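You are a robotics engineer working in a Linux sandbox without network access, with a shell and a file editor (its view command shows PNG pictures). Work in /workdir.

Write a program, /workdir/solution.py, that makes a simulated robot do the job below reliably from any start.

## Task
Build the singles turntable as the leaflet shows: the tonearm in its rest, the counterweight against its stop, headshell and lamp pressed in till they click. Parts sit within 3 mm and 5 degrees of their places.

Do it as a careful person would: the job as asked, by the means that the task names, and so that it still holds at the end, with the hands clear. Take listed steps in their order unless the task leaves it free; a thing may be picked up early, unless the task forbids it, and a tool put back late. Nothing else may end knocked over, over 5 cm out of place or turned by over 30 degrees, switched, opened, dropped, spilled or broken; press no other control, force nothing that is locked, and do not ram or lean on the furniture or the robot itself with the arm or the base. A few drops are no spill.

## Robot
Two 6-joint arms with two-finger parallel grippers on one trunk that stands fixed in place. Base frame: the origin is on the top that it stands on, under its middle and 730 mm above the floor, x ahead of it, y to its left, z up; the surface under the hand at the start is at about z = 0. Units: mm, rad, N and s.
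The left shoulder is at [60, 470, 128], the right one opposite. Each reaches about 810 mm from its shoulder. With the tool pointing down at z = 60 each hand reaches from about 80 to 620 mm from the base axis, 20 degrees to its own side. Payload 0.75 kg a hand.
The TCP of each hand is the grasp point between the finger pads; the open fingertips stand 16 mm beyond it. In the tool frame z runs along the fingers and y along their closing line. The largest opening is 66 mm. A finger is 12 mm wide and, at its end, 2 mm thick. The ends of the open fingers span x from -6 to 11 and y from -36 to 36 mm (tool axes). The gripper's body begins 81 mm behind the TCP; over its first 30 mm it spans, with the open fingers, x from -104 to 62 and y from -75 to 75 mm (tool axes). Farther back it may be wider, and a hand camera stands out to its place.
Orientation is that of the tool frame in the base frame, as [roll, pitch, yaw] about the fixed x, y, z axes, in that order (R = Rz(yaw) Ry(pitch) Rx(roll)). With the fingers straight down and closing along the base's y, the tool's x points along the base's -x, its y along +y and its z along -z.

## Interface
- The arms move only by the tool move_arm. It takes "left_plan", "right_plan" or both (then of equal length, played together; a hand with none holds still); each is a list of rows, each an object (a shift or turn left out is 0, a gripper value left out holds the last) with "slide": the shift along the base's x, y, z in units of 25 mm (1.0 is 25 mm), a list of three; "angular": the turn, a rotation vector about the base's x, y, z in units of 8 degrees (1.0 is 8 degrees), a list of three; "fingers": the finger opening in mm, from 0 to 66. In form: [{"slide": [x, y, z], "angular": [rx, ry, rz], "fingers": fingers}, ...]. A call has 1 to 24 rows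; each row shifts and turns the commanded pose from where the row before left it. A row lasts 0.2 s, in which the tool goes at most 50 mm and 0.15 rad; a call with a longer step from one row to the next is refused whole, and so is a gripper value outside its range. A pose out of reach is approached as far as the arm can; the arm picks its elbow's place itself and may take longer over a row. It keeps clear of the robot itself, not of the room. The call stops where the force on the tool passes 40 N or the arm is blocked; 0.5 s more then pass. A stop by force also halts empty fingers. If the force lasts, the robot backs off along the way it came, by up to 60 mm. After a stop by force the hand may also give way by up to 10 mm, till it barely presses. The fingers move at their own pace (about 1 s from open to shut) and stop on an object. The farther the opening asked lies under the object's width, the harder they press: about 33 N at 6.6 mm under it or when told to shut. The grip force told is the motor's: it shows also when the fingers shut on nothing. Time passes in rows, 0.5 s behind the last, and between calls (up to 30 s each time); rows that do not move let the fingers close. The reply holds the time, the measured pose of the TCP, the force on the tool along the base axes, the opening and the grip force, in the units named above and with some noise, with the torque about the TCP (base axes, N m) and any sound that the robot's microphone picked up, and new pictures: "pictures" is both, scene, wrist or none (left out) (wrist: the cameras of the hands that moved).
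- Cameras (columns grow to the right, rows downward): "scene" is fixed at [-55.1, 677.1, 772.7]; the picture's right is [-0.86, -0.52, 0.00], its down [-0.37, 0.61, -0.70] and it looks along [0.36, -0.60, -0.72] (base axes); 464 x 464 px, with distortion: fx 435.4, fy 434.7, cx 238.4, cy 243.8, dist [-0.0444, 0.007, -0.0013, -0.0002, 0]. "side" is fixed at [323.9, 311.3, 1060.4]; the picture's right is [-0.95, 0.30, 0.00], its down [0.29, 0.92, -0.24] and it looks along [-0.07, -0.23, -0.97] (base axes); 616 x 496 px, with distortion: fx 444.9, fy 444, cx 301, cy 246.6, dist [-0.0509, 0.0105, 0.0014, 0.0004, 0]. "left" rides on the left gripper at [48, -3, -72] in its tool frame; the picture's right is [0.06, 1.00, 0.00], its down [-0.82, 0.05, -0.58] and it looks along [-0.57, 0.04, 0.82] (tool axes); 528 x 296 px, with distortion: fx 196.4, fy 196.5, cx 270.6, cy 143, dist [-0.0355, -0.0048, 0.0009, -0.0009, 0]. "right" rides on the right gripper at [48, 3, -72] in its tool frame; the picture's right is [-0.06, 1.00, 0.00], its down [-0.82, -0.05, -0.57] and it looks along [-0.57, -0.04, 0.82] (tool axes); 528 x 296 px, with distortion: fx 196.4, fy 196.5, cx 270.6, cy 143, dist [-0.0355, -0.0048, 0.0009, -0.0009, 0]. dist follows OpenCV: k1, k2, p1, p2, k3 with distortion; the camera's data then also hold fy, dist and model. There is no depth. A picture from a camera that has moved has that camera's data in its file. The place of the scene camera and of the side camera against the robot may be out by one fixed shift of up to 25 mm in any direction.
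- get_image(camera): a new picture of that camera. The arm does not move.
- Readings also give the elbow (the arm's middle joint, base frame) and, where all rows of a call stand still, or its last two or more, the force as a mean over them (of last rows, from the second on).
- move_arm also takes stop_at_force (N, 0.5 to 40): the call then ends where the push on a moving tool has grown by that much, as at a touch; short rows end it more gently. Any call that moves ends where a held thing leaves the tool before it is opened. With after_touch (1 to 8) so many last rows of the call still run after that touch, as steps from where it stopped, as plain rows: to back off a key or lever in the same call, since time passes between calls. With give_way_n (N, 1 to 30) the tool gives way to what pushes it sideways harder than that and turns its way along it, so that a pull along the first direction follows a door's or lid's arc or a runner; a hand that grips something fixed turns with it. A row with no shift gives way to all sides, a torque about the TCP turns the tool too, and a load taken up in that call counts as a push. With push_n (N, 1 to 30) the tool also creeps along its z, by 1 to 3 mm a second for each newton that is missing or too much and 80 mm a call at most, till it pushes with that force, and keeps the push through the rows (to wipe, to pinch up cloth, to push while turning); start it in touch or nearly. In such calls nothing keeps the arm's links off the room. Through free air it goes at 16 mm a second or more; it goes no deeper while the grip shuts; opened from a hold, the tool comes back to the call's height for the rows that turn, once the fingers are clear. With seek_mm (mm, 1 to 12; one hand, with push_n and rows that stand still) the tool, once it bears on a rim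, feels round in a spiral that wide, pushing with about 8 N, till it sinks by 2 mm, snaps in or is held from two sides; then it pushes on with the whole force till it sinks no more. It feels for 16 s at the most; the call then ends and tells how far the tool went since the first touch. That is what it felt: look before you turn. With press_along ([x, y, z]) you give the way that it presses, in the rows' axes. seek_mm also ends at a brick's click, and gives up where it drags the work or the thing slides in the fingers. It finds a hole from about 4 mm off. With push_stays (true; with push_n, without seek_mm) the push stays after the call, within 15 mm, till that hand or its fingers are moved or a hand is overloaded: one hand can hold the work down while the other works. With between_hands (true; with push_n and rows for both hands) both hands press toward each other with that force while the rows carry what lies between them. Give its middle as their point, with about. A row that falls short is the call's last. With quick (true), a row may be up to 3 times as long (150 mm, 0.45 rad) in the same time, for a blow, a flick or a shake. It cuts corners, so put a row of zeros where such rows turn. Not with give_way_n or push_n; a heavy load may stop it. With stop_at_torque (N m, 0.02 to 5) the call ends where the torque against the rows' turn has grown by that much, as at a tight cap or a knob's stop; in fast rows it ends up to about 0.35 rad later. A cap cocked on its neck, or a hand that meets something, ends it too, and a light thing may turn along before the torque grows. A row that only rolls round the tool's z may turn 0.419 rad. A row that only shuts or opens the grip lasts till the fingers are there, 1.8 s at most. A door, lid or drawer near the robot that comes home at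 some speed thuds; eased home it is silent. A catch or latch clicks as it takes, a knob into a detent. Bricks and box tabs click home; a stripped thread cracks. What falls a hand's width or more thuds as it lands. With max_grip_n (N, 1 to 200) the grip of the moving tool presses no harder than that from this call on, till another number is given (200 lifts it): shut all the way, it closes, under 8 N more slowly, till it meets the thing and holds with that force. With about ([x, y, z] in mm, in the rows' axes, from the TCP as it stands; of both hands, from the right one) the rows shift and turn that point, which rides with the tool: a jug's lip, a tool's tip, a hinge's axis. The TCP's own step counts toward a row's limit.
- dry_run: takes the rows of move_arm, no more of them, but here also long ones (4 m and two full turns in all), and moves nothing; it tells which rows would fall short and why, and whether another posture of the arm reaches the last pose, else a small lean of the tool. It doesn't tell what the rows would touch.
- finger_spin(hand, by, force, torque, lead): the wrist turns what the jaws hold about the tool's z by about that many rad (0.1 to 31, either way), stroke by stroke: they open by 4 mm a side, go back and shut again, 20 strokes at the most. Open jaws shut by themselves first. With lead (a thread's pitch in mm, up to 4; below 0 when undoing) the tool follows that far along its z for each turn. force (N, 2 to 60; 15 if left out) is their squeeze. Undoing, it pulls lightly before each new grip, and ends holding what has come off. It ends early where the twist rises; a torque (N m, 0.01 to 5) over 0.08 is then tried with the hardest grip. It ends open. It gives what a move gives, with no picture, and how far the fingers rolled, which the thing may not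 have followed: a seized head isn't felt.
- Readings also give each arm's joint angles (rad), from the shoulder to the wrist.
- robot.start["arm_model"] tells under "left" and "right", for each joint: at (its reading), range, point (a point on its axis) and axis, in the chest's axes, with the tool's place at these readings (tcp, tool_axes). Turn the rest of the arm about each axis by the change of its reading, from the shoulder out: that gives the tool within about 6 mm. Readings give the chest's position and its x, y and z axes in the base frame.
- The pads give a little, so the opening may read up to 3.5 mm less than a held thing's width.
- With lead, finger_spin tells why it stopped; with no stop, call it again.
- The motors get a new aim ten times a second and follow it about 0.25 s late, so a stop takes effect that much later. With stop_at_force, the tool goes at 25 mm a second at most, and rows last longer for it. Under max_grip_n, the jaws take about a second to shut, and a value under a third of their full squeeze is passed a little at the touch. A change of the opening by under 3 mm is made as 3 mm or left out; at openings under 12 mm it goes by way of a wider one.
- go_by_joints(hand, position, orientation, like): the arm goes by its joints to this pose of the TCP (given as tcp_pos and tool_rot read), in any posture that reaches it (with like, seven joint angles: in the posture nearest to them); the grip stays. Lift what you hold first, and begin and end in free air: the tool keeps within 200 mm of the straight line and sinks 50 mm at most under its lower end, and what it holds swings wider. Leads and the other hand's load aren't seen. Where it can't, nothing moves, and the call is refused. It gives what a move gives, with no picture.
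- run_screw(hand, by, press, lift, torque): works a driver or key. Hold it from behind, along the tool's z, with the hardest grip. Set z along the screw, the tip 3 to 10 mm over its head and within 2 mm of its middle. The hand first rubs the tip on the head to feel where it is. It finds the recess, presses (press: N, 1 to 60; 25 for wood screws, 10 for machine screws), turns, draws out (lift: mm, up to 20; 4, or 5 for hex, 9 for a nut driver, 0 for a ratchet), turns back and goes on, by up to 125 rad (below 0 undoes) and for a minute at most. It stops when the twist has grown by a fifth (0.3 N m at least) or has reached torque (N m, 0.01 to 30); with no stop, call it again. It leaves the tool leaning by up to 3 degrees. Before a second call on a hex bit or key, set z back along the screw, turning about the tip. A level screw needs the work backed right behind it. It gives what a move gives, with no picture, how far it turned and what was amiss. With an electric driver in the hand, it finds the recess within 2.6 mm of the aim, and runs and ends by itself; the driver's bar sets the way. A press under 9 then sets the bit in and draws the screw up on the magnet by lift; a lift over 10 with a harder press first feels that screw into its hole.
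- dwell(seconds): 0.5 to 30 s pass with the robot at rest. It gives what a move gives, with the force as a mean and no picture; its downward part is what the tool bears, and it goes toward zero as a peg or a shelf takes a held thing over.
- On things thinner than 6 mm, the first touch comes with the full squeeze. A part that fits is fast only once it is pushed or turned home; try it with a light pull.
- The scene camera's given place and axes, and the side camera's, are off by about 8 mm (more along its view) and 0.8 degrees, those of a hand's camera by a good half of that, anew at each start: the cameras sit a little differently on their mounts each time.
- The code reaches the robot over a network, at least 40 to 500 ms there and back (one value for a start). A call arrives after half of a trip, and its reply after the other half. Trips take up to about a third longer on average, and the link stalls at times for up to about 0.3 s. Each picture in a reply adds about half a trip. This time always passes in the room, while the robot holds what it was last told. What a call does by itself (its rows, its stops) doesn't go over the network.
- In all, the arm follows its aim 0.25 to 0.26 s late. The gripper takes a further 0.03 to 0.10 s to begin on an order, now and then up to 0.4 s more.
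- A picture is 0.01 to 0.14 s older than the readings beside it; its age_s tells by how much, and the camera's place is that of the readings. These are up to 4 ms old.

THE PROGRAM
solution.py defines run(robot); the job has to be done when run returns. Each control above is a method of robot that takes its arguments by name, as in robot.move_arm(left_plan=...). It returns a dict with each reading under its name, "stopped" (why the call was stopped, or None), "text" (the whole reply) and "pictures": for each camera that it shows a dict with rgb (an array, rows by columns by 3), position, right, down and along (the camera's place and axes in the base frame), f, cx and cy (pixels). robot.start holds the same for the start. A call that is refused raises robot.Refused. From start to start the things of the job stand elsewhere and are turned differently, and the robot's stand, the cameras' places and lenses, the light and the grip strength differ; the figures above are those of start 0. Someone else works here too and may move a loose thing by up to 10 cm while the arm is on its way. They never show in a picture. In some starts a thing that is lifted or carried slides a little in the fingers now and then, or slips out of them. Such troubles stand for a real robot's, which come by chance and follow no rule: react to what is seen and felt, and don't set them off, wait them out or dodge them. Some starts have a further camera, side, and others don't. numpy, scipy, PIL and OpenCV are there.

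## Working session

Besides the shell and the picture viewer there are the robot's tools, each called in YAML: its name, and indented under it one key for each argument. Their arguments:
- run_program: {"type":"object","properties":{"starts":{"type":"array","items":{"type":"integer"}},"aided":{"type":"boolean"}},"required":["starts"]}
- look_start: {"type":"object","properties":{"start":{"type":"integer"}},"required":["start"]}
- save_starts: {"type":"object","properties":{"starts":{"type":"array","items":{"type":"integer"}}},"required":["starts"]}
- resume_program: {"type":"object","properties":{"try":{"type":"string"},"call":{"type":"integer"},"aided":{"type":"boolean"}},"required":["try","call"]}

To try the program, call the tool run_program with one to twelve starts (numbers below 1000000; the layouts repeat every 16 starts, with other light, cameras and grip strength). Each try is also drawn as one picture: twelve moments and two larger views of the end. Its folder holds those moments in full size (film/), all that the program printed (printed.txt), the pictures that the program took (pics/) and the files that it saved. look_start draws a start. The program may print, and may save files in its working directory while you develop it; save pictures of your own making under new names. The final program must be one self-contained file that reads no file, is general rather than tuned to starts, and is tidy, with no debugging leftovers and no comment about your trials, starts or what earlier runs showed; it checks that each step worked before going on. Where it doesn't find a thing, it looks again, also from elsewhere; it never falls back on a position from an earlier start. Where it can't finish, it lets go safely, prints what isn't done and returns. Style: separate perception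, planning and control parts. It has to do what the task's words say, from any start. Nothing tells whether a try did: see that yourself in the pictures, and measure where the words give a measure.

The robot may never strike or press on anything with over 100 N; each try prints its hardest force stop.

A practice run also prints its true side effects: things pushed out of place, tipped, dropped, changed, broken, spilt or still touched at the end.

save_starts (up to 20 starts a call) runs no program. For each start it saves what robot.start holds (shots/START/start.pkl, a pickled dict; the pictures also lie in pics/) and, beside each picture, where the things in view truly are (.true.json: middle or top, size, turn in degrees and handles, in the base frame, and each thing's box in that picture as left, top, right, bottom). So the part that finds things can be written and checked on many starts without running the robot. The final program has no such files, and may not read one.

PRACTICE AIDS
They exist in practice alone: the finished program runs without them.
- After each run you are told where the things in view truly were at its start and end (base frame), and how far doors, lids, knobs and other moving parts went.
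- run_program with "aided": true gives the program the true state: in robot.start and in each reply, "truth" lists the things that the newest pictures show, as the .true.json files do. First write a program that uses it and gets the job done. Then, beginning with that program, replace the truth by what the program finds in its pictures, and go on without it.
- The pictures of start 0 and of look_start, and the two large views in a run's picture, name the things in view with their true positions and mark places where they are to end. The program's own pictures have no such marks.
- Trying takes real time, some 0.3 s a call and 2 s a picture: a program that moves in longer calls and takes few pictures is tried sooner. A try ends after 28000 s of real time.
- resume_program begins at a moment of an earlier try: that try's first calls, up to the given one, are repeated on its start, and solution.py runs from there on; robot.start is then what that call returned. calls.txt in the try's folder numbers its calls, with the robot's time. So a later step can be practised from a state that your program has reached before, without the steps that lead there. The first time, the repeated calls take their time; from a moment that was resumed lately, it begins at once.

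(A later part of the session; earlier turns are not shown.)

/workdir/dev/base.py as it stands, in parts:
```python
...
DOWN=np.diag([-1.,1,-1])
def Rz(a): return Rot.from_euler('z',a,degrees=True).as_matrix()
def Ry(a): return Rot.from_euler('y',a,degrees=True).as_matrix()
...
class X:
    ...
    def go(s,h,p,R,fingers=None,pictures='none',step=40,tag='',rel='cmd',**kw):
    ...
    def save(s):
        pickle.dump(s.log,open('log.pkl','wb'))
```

```bash
cd /workdir; ls runs/003_start0 runs/003_start0/pics; cat runs/003_start0/calls.txt | cut -c1-200; cat > dev/mont.py <<'E'
import sys,cv2,numpy as np
def mont(ims,cols,scale=1,out=None,interp=cv2.INTER_CUBIC):
    ims=[cv2.resize(i,None,fx=scale,fy=scale,interpolation=interp) for i in ims]
    h=max(i.shape[0] for i in ims); w=max(i.shape[1] for i in ims)
    rows=(len(ims)+cols-1)//cols
    M=np.zeros((rows*h,cols*w,3),np.uint8)
    for k,i in enumerate(ims): M[k//cols*h:k//cols*h+i.shape[0],k%cols*w:k%cols*w+i.shape[1]]=i
    if out: cv2.imwrite(out,M)
    return M
if __name__=='__main__':
    out,cols,scale=sys.argv[1],int(sys.argv[2]),float(sys.argv[3])
    ims=[]
    for f in sys.argv[4:]:
        i=cv2.imread(f)
        cv2.putText(i,f.split('/')[-1][:-4],(2,10),0,0.35,(0,255,255),1)
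        ims.append(i)
    mont(ims,cols,scale,out)
E
python3 -c "
import cv2,glob,sys
sys.path.insert(0,'dev')
from mont import mont
fs=sorted(glob.glob('runs/003_start0/pics/*left.png'))[1:]
print(fs)
mont([cv2.imread(f)[::-1,::-1].copy() for f in fs],3,1.2,'pics/m.png')
"
```

```text
runs/003_start0:
calls.txt
film
film.png
log.pkl
pics
printed.txt
solution.py

runs/003_start0/pics:
000_left.json
000_left.png
000_right.json
000_right.png
000_scene.json
000_scene.png
000_side.json
000_side.png
002_left.json
002_left.png
003_left.json
003_left.png
005_left.json
005_left.png
006_left.json
006_left.png
007_left.json
007_left.png
008_left.json
008_left.png
010_left.json
010_left.png
011_left.json
011_left.png
012_left.json
012_left.png
013_left.json
013_left.png
015_left.json
015_left.png
1 1.5 s move_arm
2 3.3 s move_arm
3 5.4 s move_arm
4 7.0 s move_arm
5 8.6 s move_arm
6 9.9 s move_arm
7 11.5 s move_arm
8 13.1 s move_arm
9 14.7 s move_arm
10 16.3 s move_arm
11 17.8 s move_arm
12 19.6 s move_arm
['runs/003_start0/pics/002_left.png', 'runs/003_start0/pics/003_left.png', 'runs/003_start0/pics/005_left.png', 'runs/003_start0/pics/006_left.png', 'runs/003_start0/pics/007_left.png', 'runs/003_start0/pics/008_left.png', 'runs/003_start0/pics/010_left.png', 'runs/003_start0/pics/011_left.png', 'runs/003_start0/pics/012_left.png', 'runs/003_start0/pics/013_left.png', 'runs/003_start0/pics/015_left.png']
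```

View /workdir/pics/m.png

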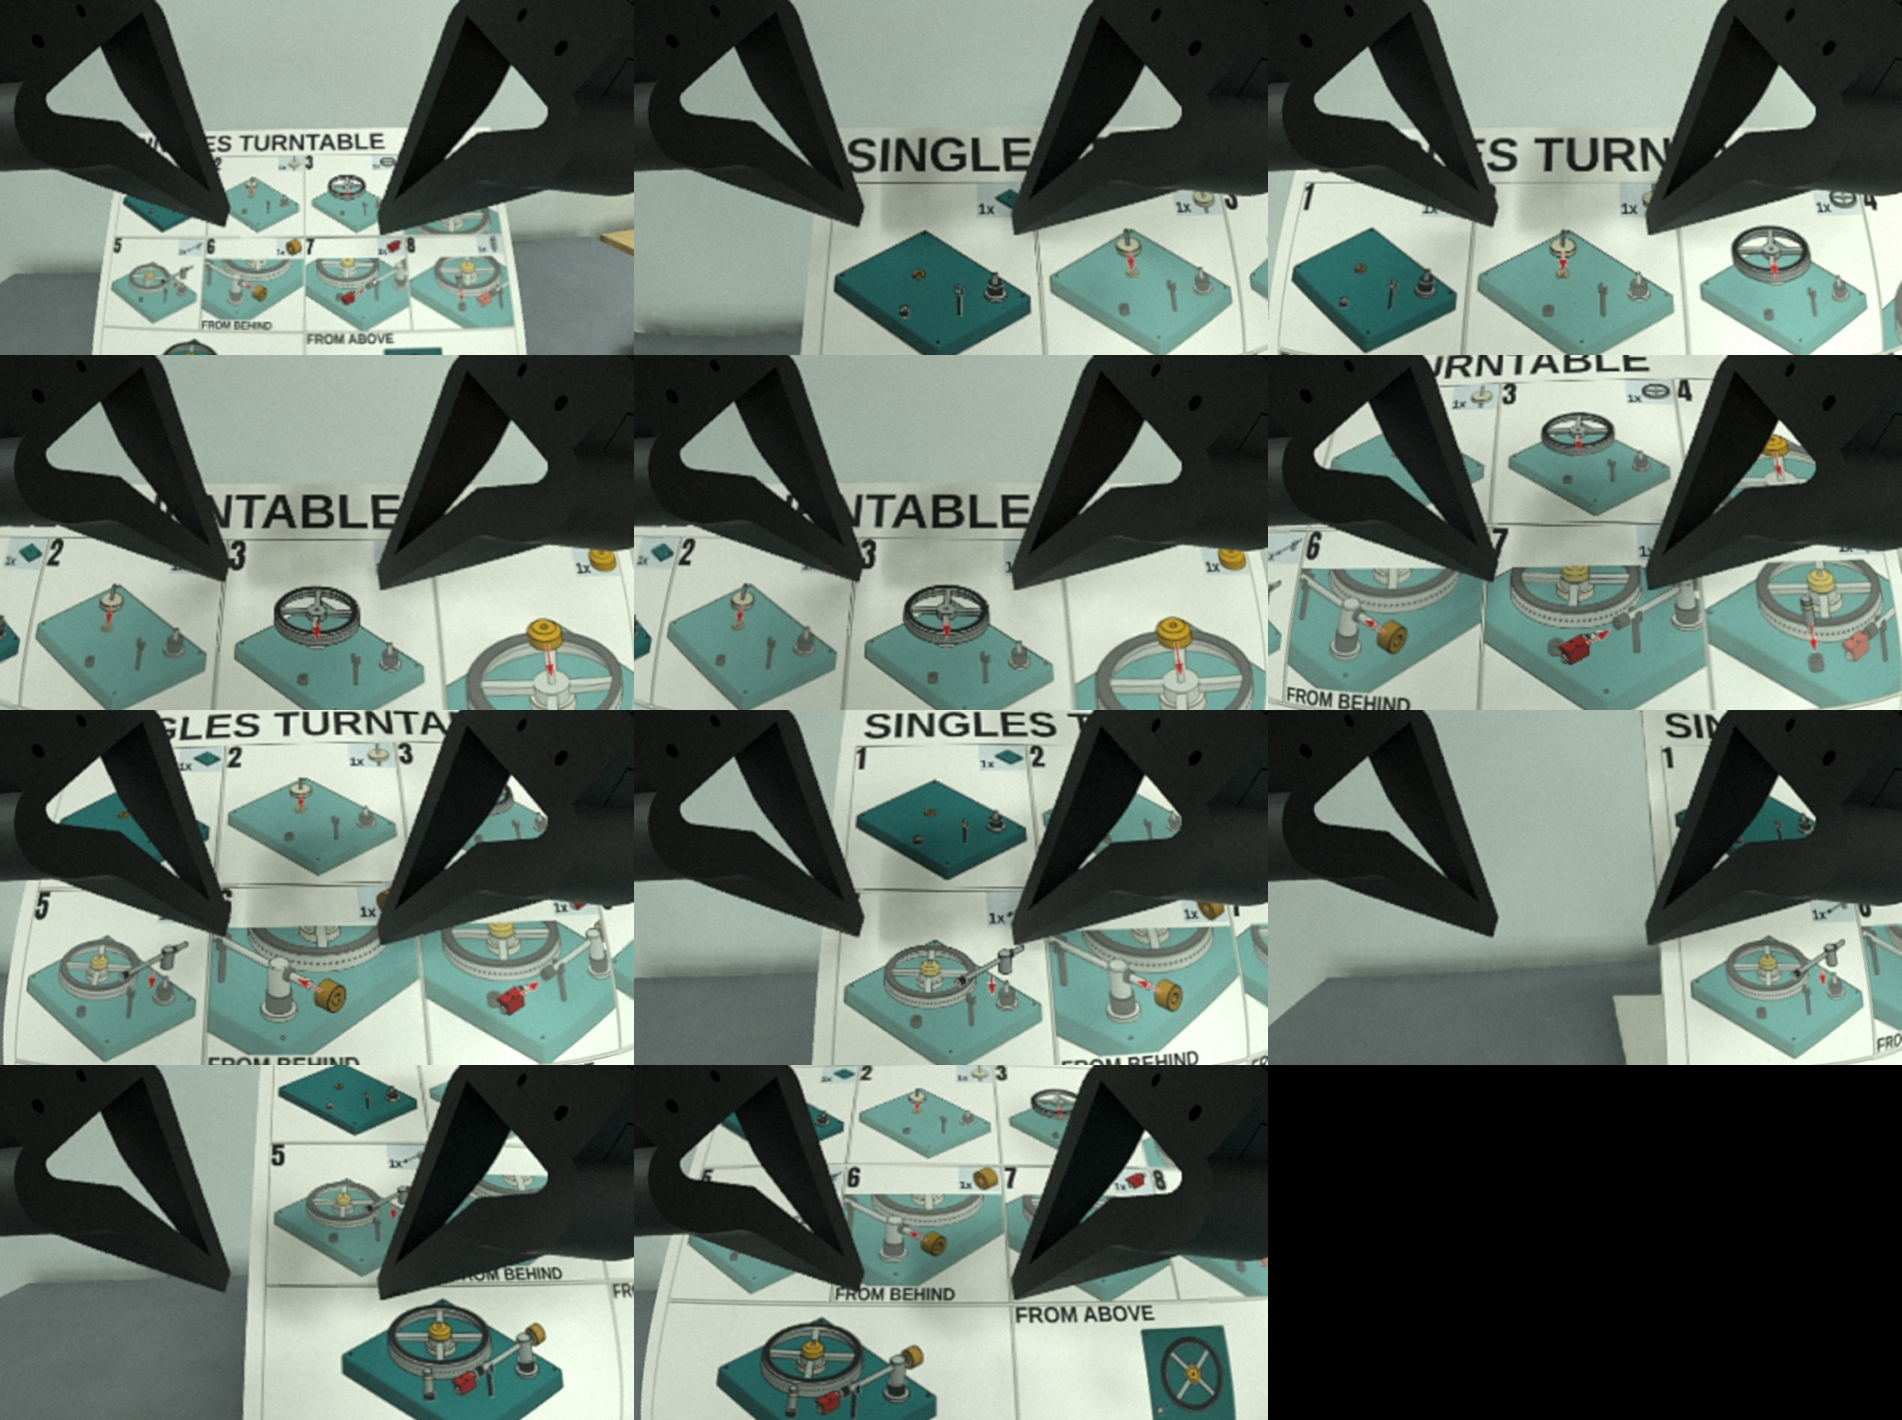

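```bash
cd /workdir; cat dev/base.py > solution.py; cat >> solution.py <<'E'
def run(robot):
    x=X(robot)
    P={t['name']:t for t in robot.start['truth']} if isinstance(robot.start['truth'],list) else robot.start['truth']
    L=P['turntable leaflet']
    print(L)
    x.go('right',[350,-400,260],DOWN)
    yaw=L['yaw']+90
    n=Rz(yaw)@np.array([-0.81,0,0.59]); up=Rz(yaw)@np.array([0.59,0,0.81]); lat=Rz(yaw)@np.array([0,1.,0])
    c=np.array(L['centre'])
    R=Rz(yaw)@Ry(-62)@DOWN
    def sweep(h,pts):
      for a,b in pts:
        cam=c+lat*a+up*(b+5)+n*105
        p=cam-R@np.array([48,-3,-72])
        rep=x.go(h,p,R,pictures='wrist',tag=f'l{a}_{b}',rel='meas')
    sweep('left',[(150,0),(150,75),(50,75),(50,0)])
    x.go('left',[350,300,260],DOWN,rel='meas')
    x.go('right',[300,-250,280],DOWN,rel='meas')
    sweep('right',[(-150,75),(-50,75),(-50,0),(-150,0),(-100,-90)])
    x.save()
E
```

```text
(no output)
```

run_program:
  starts: [1]
  aided: true

```text
start 1: the program ran to its end; ended at 21 s after 12 calls; force stops 0; side effects: none; picture: runs/004_start1/film.png
truly, at the start (base frame, mm): spoked platter middle [294.0, 387.0, 12.0], turned -83.0 degrees; spindle hub middle [89.0, -98.0, 39.0], turned 179.0 degrees; tonearm middle [243.0, -280.0, 45.0], turned -90.0 degrees; centre adapter middle [237.0, -346.0, 8.0], turned -163.0 degrees; counterweight middle [295.0, -211.0, 32.0], turned -90.0 degrees; headshell middle [154.0, -210.0, 35.0], turned -90.0 degrees; stylus lamp middle [206.0, -124.0, 24.0], turned -90.0 degrees; turntable plinth middle [225.0, 100.0, 54.0], turned -90.0 degrees; parts board middle [225.0, -205.0, 31.0], turned -90.0 degrees; turntable leaflet middle [537.0, 23.0, 133.0], turned -83.0 degrees
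truly, at the end (base frame, mm): spoked platter middle [294.0, 387.0, 12.0], turned -83.0 degrees; spindle hub middle [89.0, -98.0, 39.0], turned 179.0 degrees; tonearm middle [243.0, -280.0, 45.0], turned -90.0 degrees; centre adapter middle [237.0, -346.0, 8.0], turned -163.0 degrees; counterweight middle [295.0, -211.0, 32.0], turned -90.0 degrees; headshell middle [154.0, -210.0, 35.0], turned -90.0 degrees; stylus lamp middle [206.0, -124.0, 24.0], turned -90.0 degrees; turntable leaflet middle [559.0, 21.0, 133.0], turned -86.0 degrees; parts board middle [225.0, -205.0, 31.0], turned -90.0 degrees; turntable plinth middle [225.0, 100.0, 54.0], turned -90.0 degrees
{'name': 'turntable leaflet', 'centre': [537.0, 23.0, 133.0], 'size': [420.0, 193.0, 265.0], 'yaw': -83.0, 'tilt': 0, 'foot_top_z': [0.0, 265.0]}
 right cmd [ 350 -400  260] err [ 3.3  3.1 -0.2] [0.3 0.7 0.1] None [7.2, 2.2, 1.4] 2.1
l150_0 left cmd [522.3 175.3 207.6] err [-3.3  0.8  3.7] [-0.1  0.4 -0.7] None [0.1, -3.1, 2.4] 4.4
l150_75 left cmd [566.3 180.7 268.3] err [-1.4  0.2 -2.8] [ 0.1 -0.4 -0.5] None [-7.0, 6.6, -2.5] 5.7
l50_75 left cmd [578.4  81.5 268.3] err [ 4.8  1.6 -0.1] [ 0.1 -0.2  0.2] None [-10.0, 11.5, -4.9] 7.1
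l50_0 left cmd [534.5  76.1 207.6] err [  2.5  -1.4 -22.6] [1.7 1.3 0.5] None [9.2, -12.3, -1.1] 8.3
 left cmd [350 300 260] err [ 3.4 -4.1 22.9] [-0.4 -0.6  2. ] None [8.2, -5.0, 5.2] 10.7
 right cmd [ 300 -250  280] err [-1.5 -3.2  3.3] [ 0.4 -0.9 -0.2] None [-4.9, -4.4, -4.3] 12.2
l-150_75 right cmd [ 602.8 -117.   268.3] err [-2.6  2.2 -7.2] [-1.   0.8  0.3] None [-8.4, -7.3, -2.8] 14.9
l-50_75 right cmd [590.6 -17.8 268.3] err [ 4.2 -0.9 -4.6] [-0.2 -0.3 -0.1] None [-4.8, -6.5, -1.4] 16.4
l-50_0 right cmd [546.7 -23.2 207.6] err [  1.5   4.  -18.3] [-1.1  1.2 -0.3] None [9.4, 12.5, -0.4] 17.9
l-150_0 right cmd [ 558.9 -122.4  207.6] err [-2.8  0.6  5.5] [ 0.4 -0.2  0.1] None [8.4, 7.9, 0.9] 19.3
l-100_-90 right cmd [500.1 -79.3 134.7] err [-2.1 -4.7 24.9] [ 2.1 -1.6  0.2] None [0.5, 0.1, 3.0] 20.8
```

```bash
cd /workdir; python3 -c "
import cv2,glob,sys
sys.path.insert(0,'dev')
from mont import mont
fs=sorted(glob.glob('runs/004_start1/pics/*.png'))[4:]
print(fs)
mont([cv2.imread(f)[::-1,::-1][70:,84:444].copy() for f in fs],3,1.8,'pics/m.png')
"
```

```text
['runs/004_start1/pics/002_left.png', 'runs/004_start1/pics/003_left.png', 'runs/004_start1/pics/005_left.png', 'runs/004_start1/pics/006_left.png', 'runs/004_start1/pics/010_right.png', 'runs/004_start1/pics/011_right.png', 'runs/004_start1/pics/013_right.png', 'runs/004_start1/pics/014_right.png', 'runs/004_start1/pics/015_right.png']
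```

View /workdir/pics/m.png

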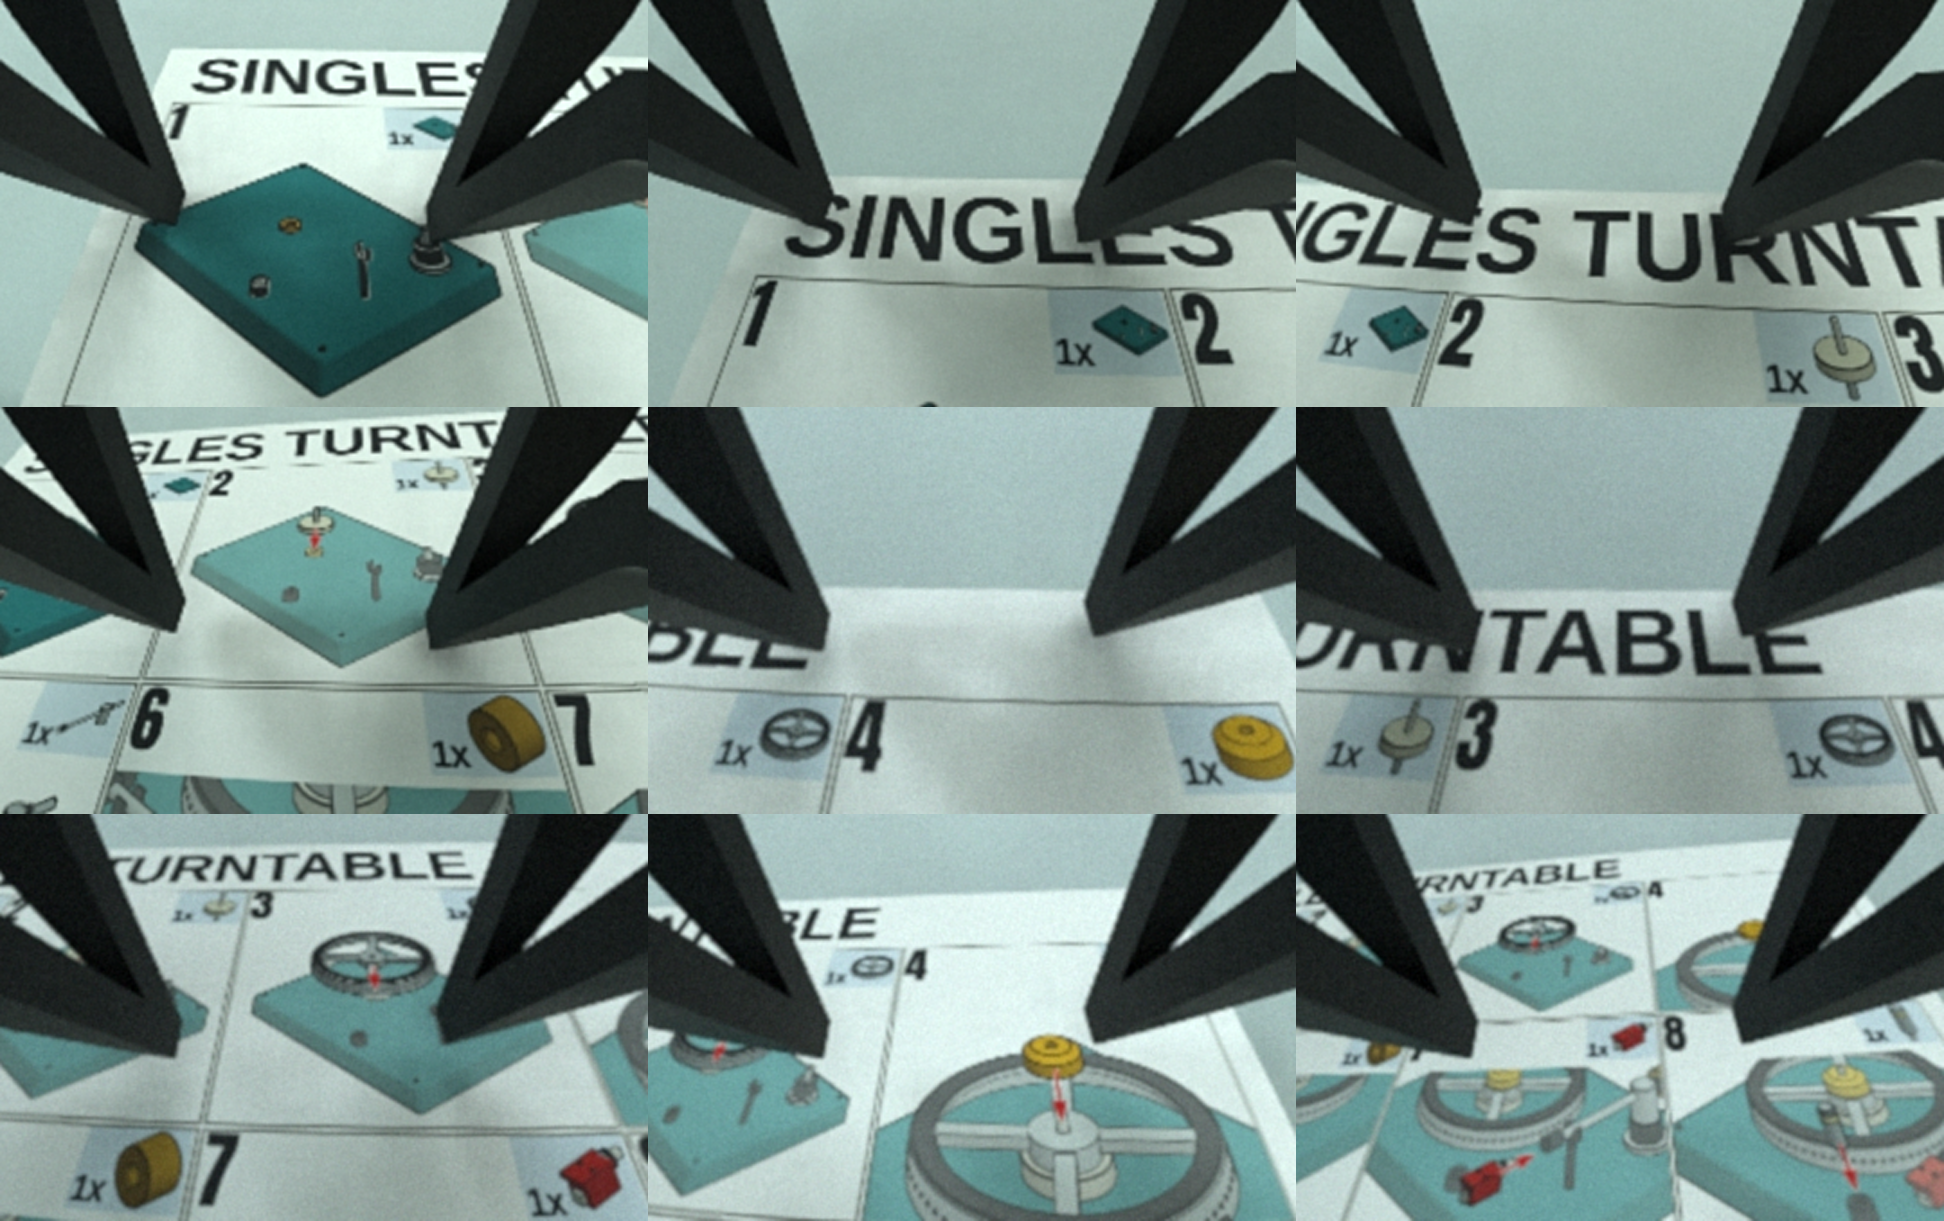

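View /workdir/runs/004_start1/film.png

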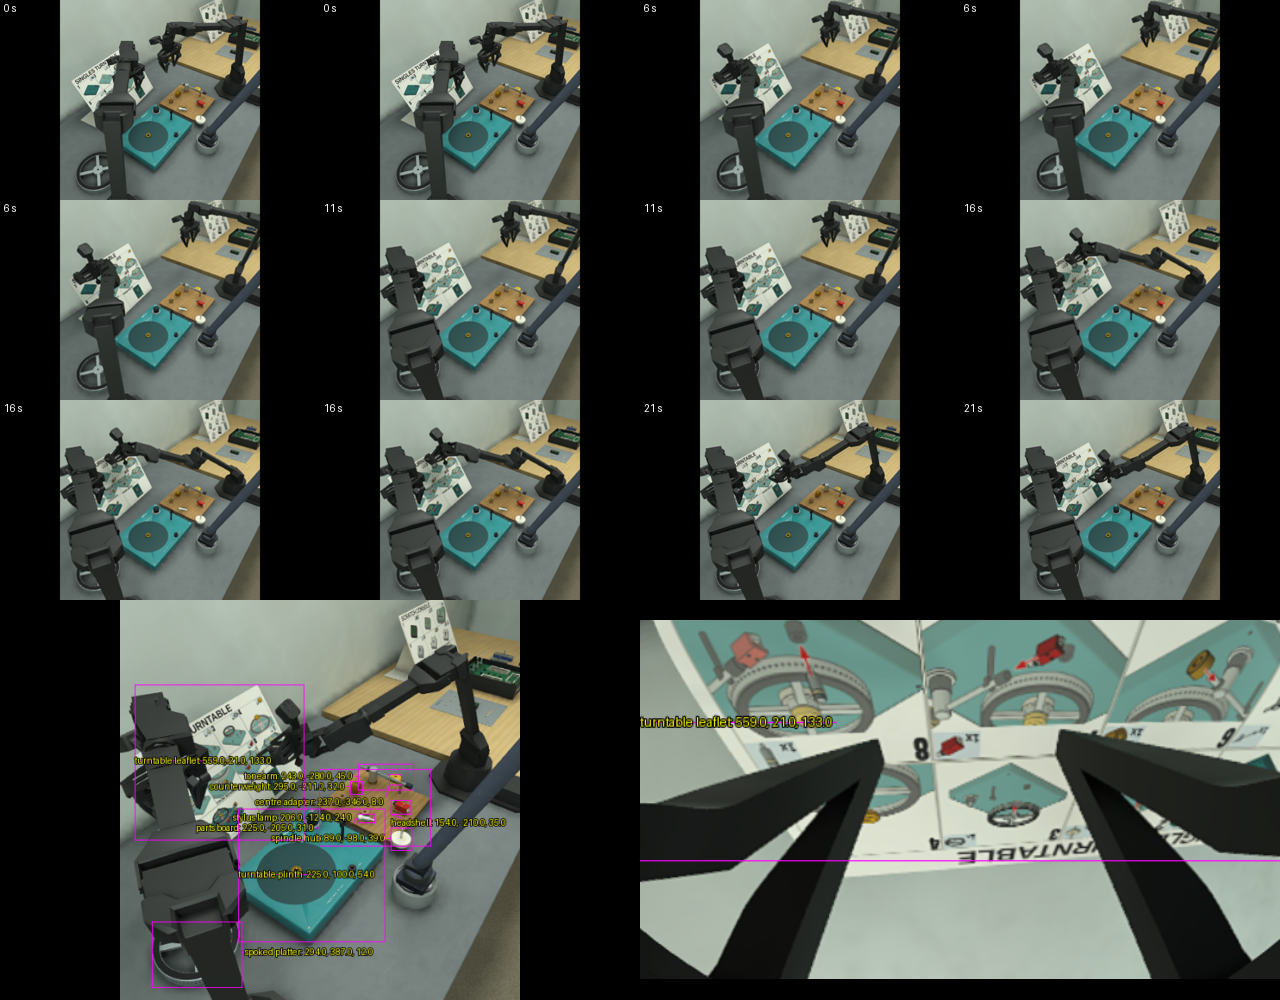

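```bash
cd /workdir; cat > dev/kin0.py <<'E'
class Kin:
    def __init__(s,start,h):
        m=start['arm_model'][h]; s.idx=[0,1,3,4,5,6]
        s.at=np.array(m['at'])[s.idx]; s.rng=np.array(m['range'])[s.idx]
        s.pt=np.array(m['point'])[s.idx]+[0,0,128]; s.ax=np.array(m['axis'])[s.idx]; s.ax/=np.linalg.norm(s.ax,axis=1)[:,None]
        s.p=np.array(m['tcp'])+[0,0,128]; s.R=Rot.from_matrix(np.array(m['tool_axes']).T).as_matrix()
    def fk(s,q):
        R=np.eye(3); t=np.zeros(3); P=[];A=[]
        for i in range(6):
            P.append(R@s.pt[i]+t); A.append(R@s.ax[i])
            r=Rot.from_rotvec(s.ax[i]*(q[i]-s.at[i])).as_matrix()
            t=t+R@(s.pt[i]-r@s.pt[i]); R=R@r
        p=R@s.p+t; P=np.array(P);A=np.array(A)
        return p,R@s.R,np.vstack([np.cross(A,p-P).T,A.T])
    def ik(s,p,R,q):
        q=np.array(q,float)
        for i in range(60):
            a,A,J=s.fk(q); e=np.r_[p-a,200*Rot.from_matrix(R@A.T).as_rotvec()]
            if np.linalg.norm(e)<0.1: return q,True
            J[3:]*=200
            d=J.T@np.linalg.solve(J@J.T+100*np.eye(6),e); d*=min(1,0.3/np.abs(d).max())
            q=np.clip(q+d,s.rng[:,0]+0.05,s.rng[:,1]-0.05)
        return q,False
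    def path_ok(s,q,p,R):
        p0,R0,_=s.fk(q); w=Rot.from_matrix(R@R0.T).as_rotvec()
        for t in np.linspace(0,1,8)[1:]:
            q,ok=s.ik(p0+t*(p-p0),Rot.from_rotvec(w*t).as_matrix()@R0,q)
            if not ok: return False
        return True
BODY=np.array([[x,y,z] for x in(-104,62) for y in(-75,75) for z in(-81,-111)]+[[x,y,16] for x in(-6,11) for y in(-36,36)]+[[60,0,-60]])
E
cat dev/base.py dev/kin0.py > solution.py; cat >> solution.py <<'E'
def run(robot):
    x=X(robot)
    P={t['name']:t for t in robot.start['truth']}
    K={h:Kin(robot.start,h) for h in('left','right')}
    def q(h): return np.array(x.last[h+'_joint angles'])[K[h].idx]
    def view(h,tag,c,yaw,tilt,floor,d=105,off=14):
        R=Rz(yaw)@Ry(-tilt)@DOWN
        while True:
            cam=np.array(c)-R@np.array([-np.sin(np.radians(off)),0,np.cos(np.radians(off))])*d
            p=cam-R@np.array([48,0,-72])
            if (p+BODY@R.T)[:,2].min()>floor: break
            d+=5
        if not K[h].path_ok(q(h),p,R): print('skip',tag,yaw,tilt); return
        p0,R0=x.cmd[h]
        x.go(h,(p+p0)/2+[0,0,40],Rot.from_rotvec(Rot.from_matrix(R@R0.T).as_rotvec()/2).as_matrix()@R0)
        x.go(h,p,R,pictures='wrist',tag=f'{tag}_{yaw}_{tilt}')
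    x.go('left',[300,400,260],DOWN)
    x.go('right',[300,-250,200],DOWN,pictures='wrist')
    for name,floor in(('stylus lamp',58),('headshell',62),('counterweight',65),('tonearm',75),('spindle hub',88)):
        for yaw,tilt in((0,0),(0,35),(50,45),(90,45),(90,0),(135,40)):
            view('right',name,P[name]['centre'],yaw,tilt,floor)
    x.go('right',[200,-250,220],Rz(45)@DOWN)
    c=np.array(P['turntable plinth']['centre'])
    for name,o in(('pivot',(75,-110,20)),('rest',(0,-110,30)),('socket',(-80,-60,0))):
        for yaw,tilt in((30,0),(30,35),(80,50),(120,40)):
            view('right',name,c+o,yaw,tilt,118 if name!='socket' else 100)
    x.go('right',[300,-350,260],DOWN)
    x.go('left',[250,200,230],Rz(-45)@DOWN,pictures='wrist')
    for yaw,tilt in((-45,0),(-70,45)):
        view('left','bearing',c+(0,45,-15),yaw,tilt,55)
    for yaw,tilt in((-45,0),(-20,45)):
        view('left','platter',P['spoked platter']['centre'],yaw,tilt,45)
    x.go('left',[300,400,260],DOWN,pictures='both')
    x.save()
E
```

```text
(no output)
```

run_program:
  starts: [1]
  aided: true

```text
start 1: the program ran to its end; ended at 164 s after 96 calls; force stops 0; side effects: none; picture: runs/005_start1/film.png
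truly, at the start (base frame, mm): spoked platter middle [294.0, 387.0, 12.0], turned -83.0 degrees; spindle hub middle [89.0, -98.0, 39.0], turned 179.0 degrees; tonearm middle [243.0, -280.0, 45.0], turned -90.0 degrees; centre adapter middle [237.0, -346.0, 8.0], turned -163.0 degrees; counterweight middle [295.0, -211.0, 32.0], turned -90.0 degrees; headshell middle [154.0, -210.0, 35.0], turned -90.0 degrees; stylus lamp middle [206.0, -124.0, 24.0], turned -90.0 degrees; turntable plinth middle [225.0, 100.0, 54.0], turned -90.0 degrees; parts board middle [225.0, -205.0, 31.0], turned -90.0 degrees; turntable leaflet middle [537.0, 23.0, 133.0], turned -83.0 degrees
truly, at the end (base frame, mm): spoked platter middle [294.0, 387.0, 12.0], turned -83.0 degrees; spindle hub middle [89.0, -98.0, 39.0], turned 179.0 degrees; tonearm middle [243.0, -280.0, 45.0], turned -90.0 degrees; centre adapter middle [237.0, -346.0, 8.0], turned -163.0 degrees; counterweight middle [295.0, -211.0, 32.0], turned -90.0 degrees; headshell middle [154.0, -210.0, 35.0], turned -90.0 degrees; stylus lamp middle [206.0, -124.0, 24.0], turned -90.0 degrees; parts board middle [225.0, -205.0, 31.0], turned -90.0 degrees; turntable plinth middle [225.0, 100.0, 54.0], turned -90.0 degrees
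None [3.1, 11.0, 2.3] 121.7
rest_30_35 right cmd [209.8 -18.7 137.8] err [ 1.5  1.9 -8.9] [-2.   0.3 -2.8] None [0.5, 10.6, -1.6] 123.1
 right cmd [213.6 -36.2 177.9] err [-0.1  4.  -5. ] [-1.2  0.5 -2.6] None [0.9, 8.1, 0.0] 124.8
rest_80_50 right cmd [217.3 -53.6 138.1] err [-2.1  3.1 -0.7] [-0.6  0.8 -1.2] None [2.5, 6.3, -1.4] 126.3
 right cmd [227.7 -43.2 178.6] err [-2.5  0.8  5. ] [-0.   1.5 -2.6] None [-4.0, -4.3, -1.5] 127.8
rest_120_40 right cmd [238.1 -32.7 139. ] err [-1.3  0.5  4.8] [-0.2  1.4 -2.1] None [-5.9, -6.2, -1.4] 129.3
 right cmd [197.7   7.2 168.4] err [ 0.7 -0.1  4.7] [-0.2 -0.  -2.1] None [-2.9, -9.5, -3.8] 131.6
socket_30_0 right cmd [157.2  47.1 117.8] err [0.3 0.5 4.2] [-1.  -1.2 -1.9] None [-1.3, -12.8, -3.7] 133.7
 right cmd [137.   35.4 159.4] err [  0.3   4.2 -13.3] [-2.5  0.1 -2.1] None [0.9, 13.7, 1.7] 135.1
socket_30_35 right cmd [116.8  23.7 121. ] err [  0.9   1.3 -11.5] [-2.1 -0.3 -2.7] None [-1.3, 11.0, -0.2] 136.4
 right cmd [125.1  -1.  160. ] err [-1.5  4.1 -6.8] [-1.   0.1 -2.3] None [-1.0, 8.7, 0.0] 138.1
socket_80_50 right cmd [133.4 -25.8 119. ] err [-0.6  2.3 -4.4] [-1.3  0.9 -1.9] None [0.0, 8.0, -1.9] 139.7
 right cmd [149.8 -11.2 159.9] err [-17.1 -13.4 -45.5] [  3.2   1.3 -20.9] None [0.7, 5.0, -2.3] 140.9
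socket_120_40 right cmd [166.2   3.3 120.8] err [-33.  -27.3  -5.3] [  8.4   2.1 -40.4] None [0.0, 4.8, -2.2] 141.9
 right cmd [ 300 -350  260] err [-33.3 -24.    7.1] [-27.9 -10.1 -28.1] None [-4.2, -3.8, -4.8] 146.0
 left cmd [250 200 230] err [-1.2  5.3  4.9] [-0.4  0.8  0.7] None [-4.8, 5.9, -3.6] 147.9
 left cmd [245.1 164.9 191.9] err [0.5 2.1 9.3] [-1.2  0.4 -0. ] None [1.1, 0.4, 3.8] 149.2
bearing_-45_0 left cmd [240.1 129.9  73.7] err [ 1.7  1.7 10.2] [-1.2  0.4 -0. ] None [0.2, -0.1, 3.6] 150.7
 left cmd [231.7 139.9 114.9] err [-1.1  2.1 -1.9] [ 0.8  1.4 -0.5] None [2.4, -7.6, -0.2] 152.4
bearing_-70_45 left cmd [223.2 149.8  76.1] err [-2.3  0.6  4.2] [ 0.2  0.9 -1.2] None [3.6, -5.0, -0.2] 154.2
 left cmd [264.9 262.1 108.7] err [-3.4  2.2 -3.2] [-0.2  2.  -1. ] None [1.2, -1.0, -6.7] 156.1
platter_-45_0 left cmd [306.6 374.4  61.3] err [-4.9 -0.5  7.6] [-1.7  0.4 -0.5] None [-6.5, 3.3, -0.7] 157.6
 left cmd [285.8 386.  102.9] err [-1.8  1.   4.9] [-0.7  1.4 -1.2] None [6.2, -2.6, 1.2] 159.3
platter_-20_45 left cmd [265.  397.6  64.6] err [-1.7  1.4  6.4] [-0.8  0.5 -0.9] None [6.2, -1.1, 0.8] 161.1
 left cmd [300 400 260] err [-3.2  1.8  5.2] [-1.1 -0.8 -0.4] None [-4.3, 0.8, -3.8] 163.4
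```

```bash
cd /workdir; grep -n skip runs/005_start1/printed.txt; python3 -c "
import cv2,glob,sys,pickle
sys.path.insert(0,'dev')
from mont import mont
L=pickle.load(open('runs/005_start1/log.pkl','rb'))
ims=[]
for tag,r in L:
    for c,p in r['pictures'].items():
        if c in('left','right') and tag:
            im=p['rgb'][:,:,::-1][0:140,190:350].copy(); im=cv2.resize(im,None,fx=2.4,fy=2.4,interpolation=cv2.INTER_CUBIC)[::-1,::-1].copy()
            cv2.putText(im,tag,(2,14),0,0.5,(0,255,255),1); ims.append(im)
print(len(ims))
mont(ims[:25],5,1,'pics/m.png'); mont(ims[25:],5,1,'pics/m2.png')
"
```

```text
9:skip stylus lamp 90 45
45
```

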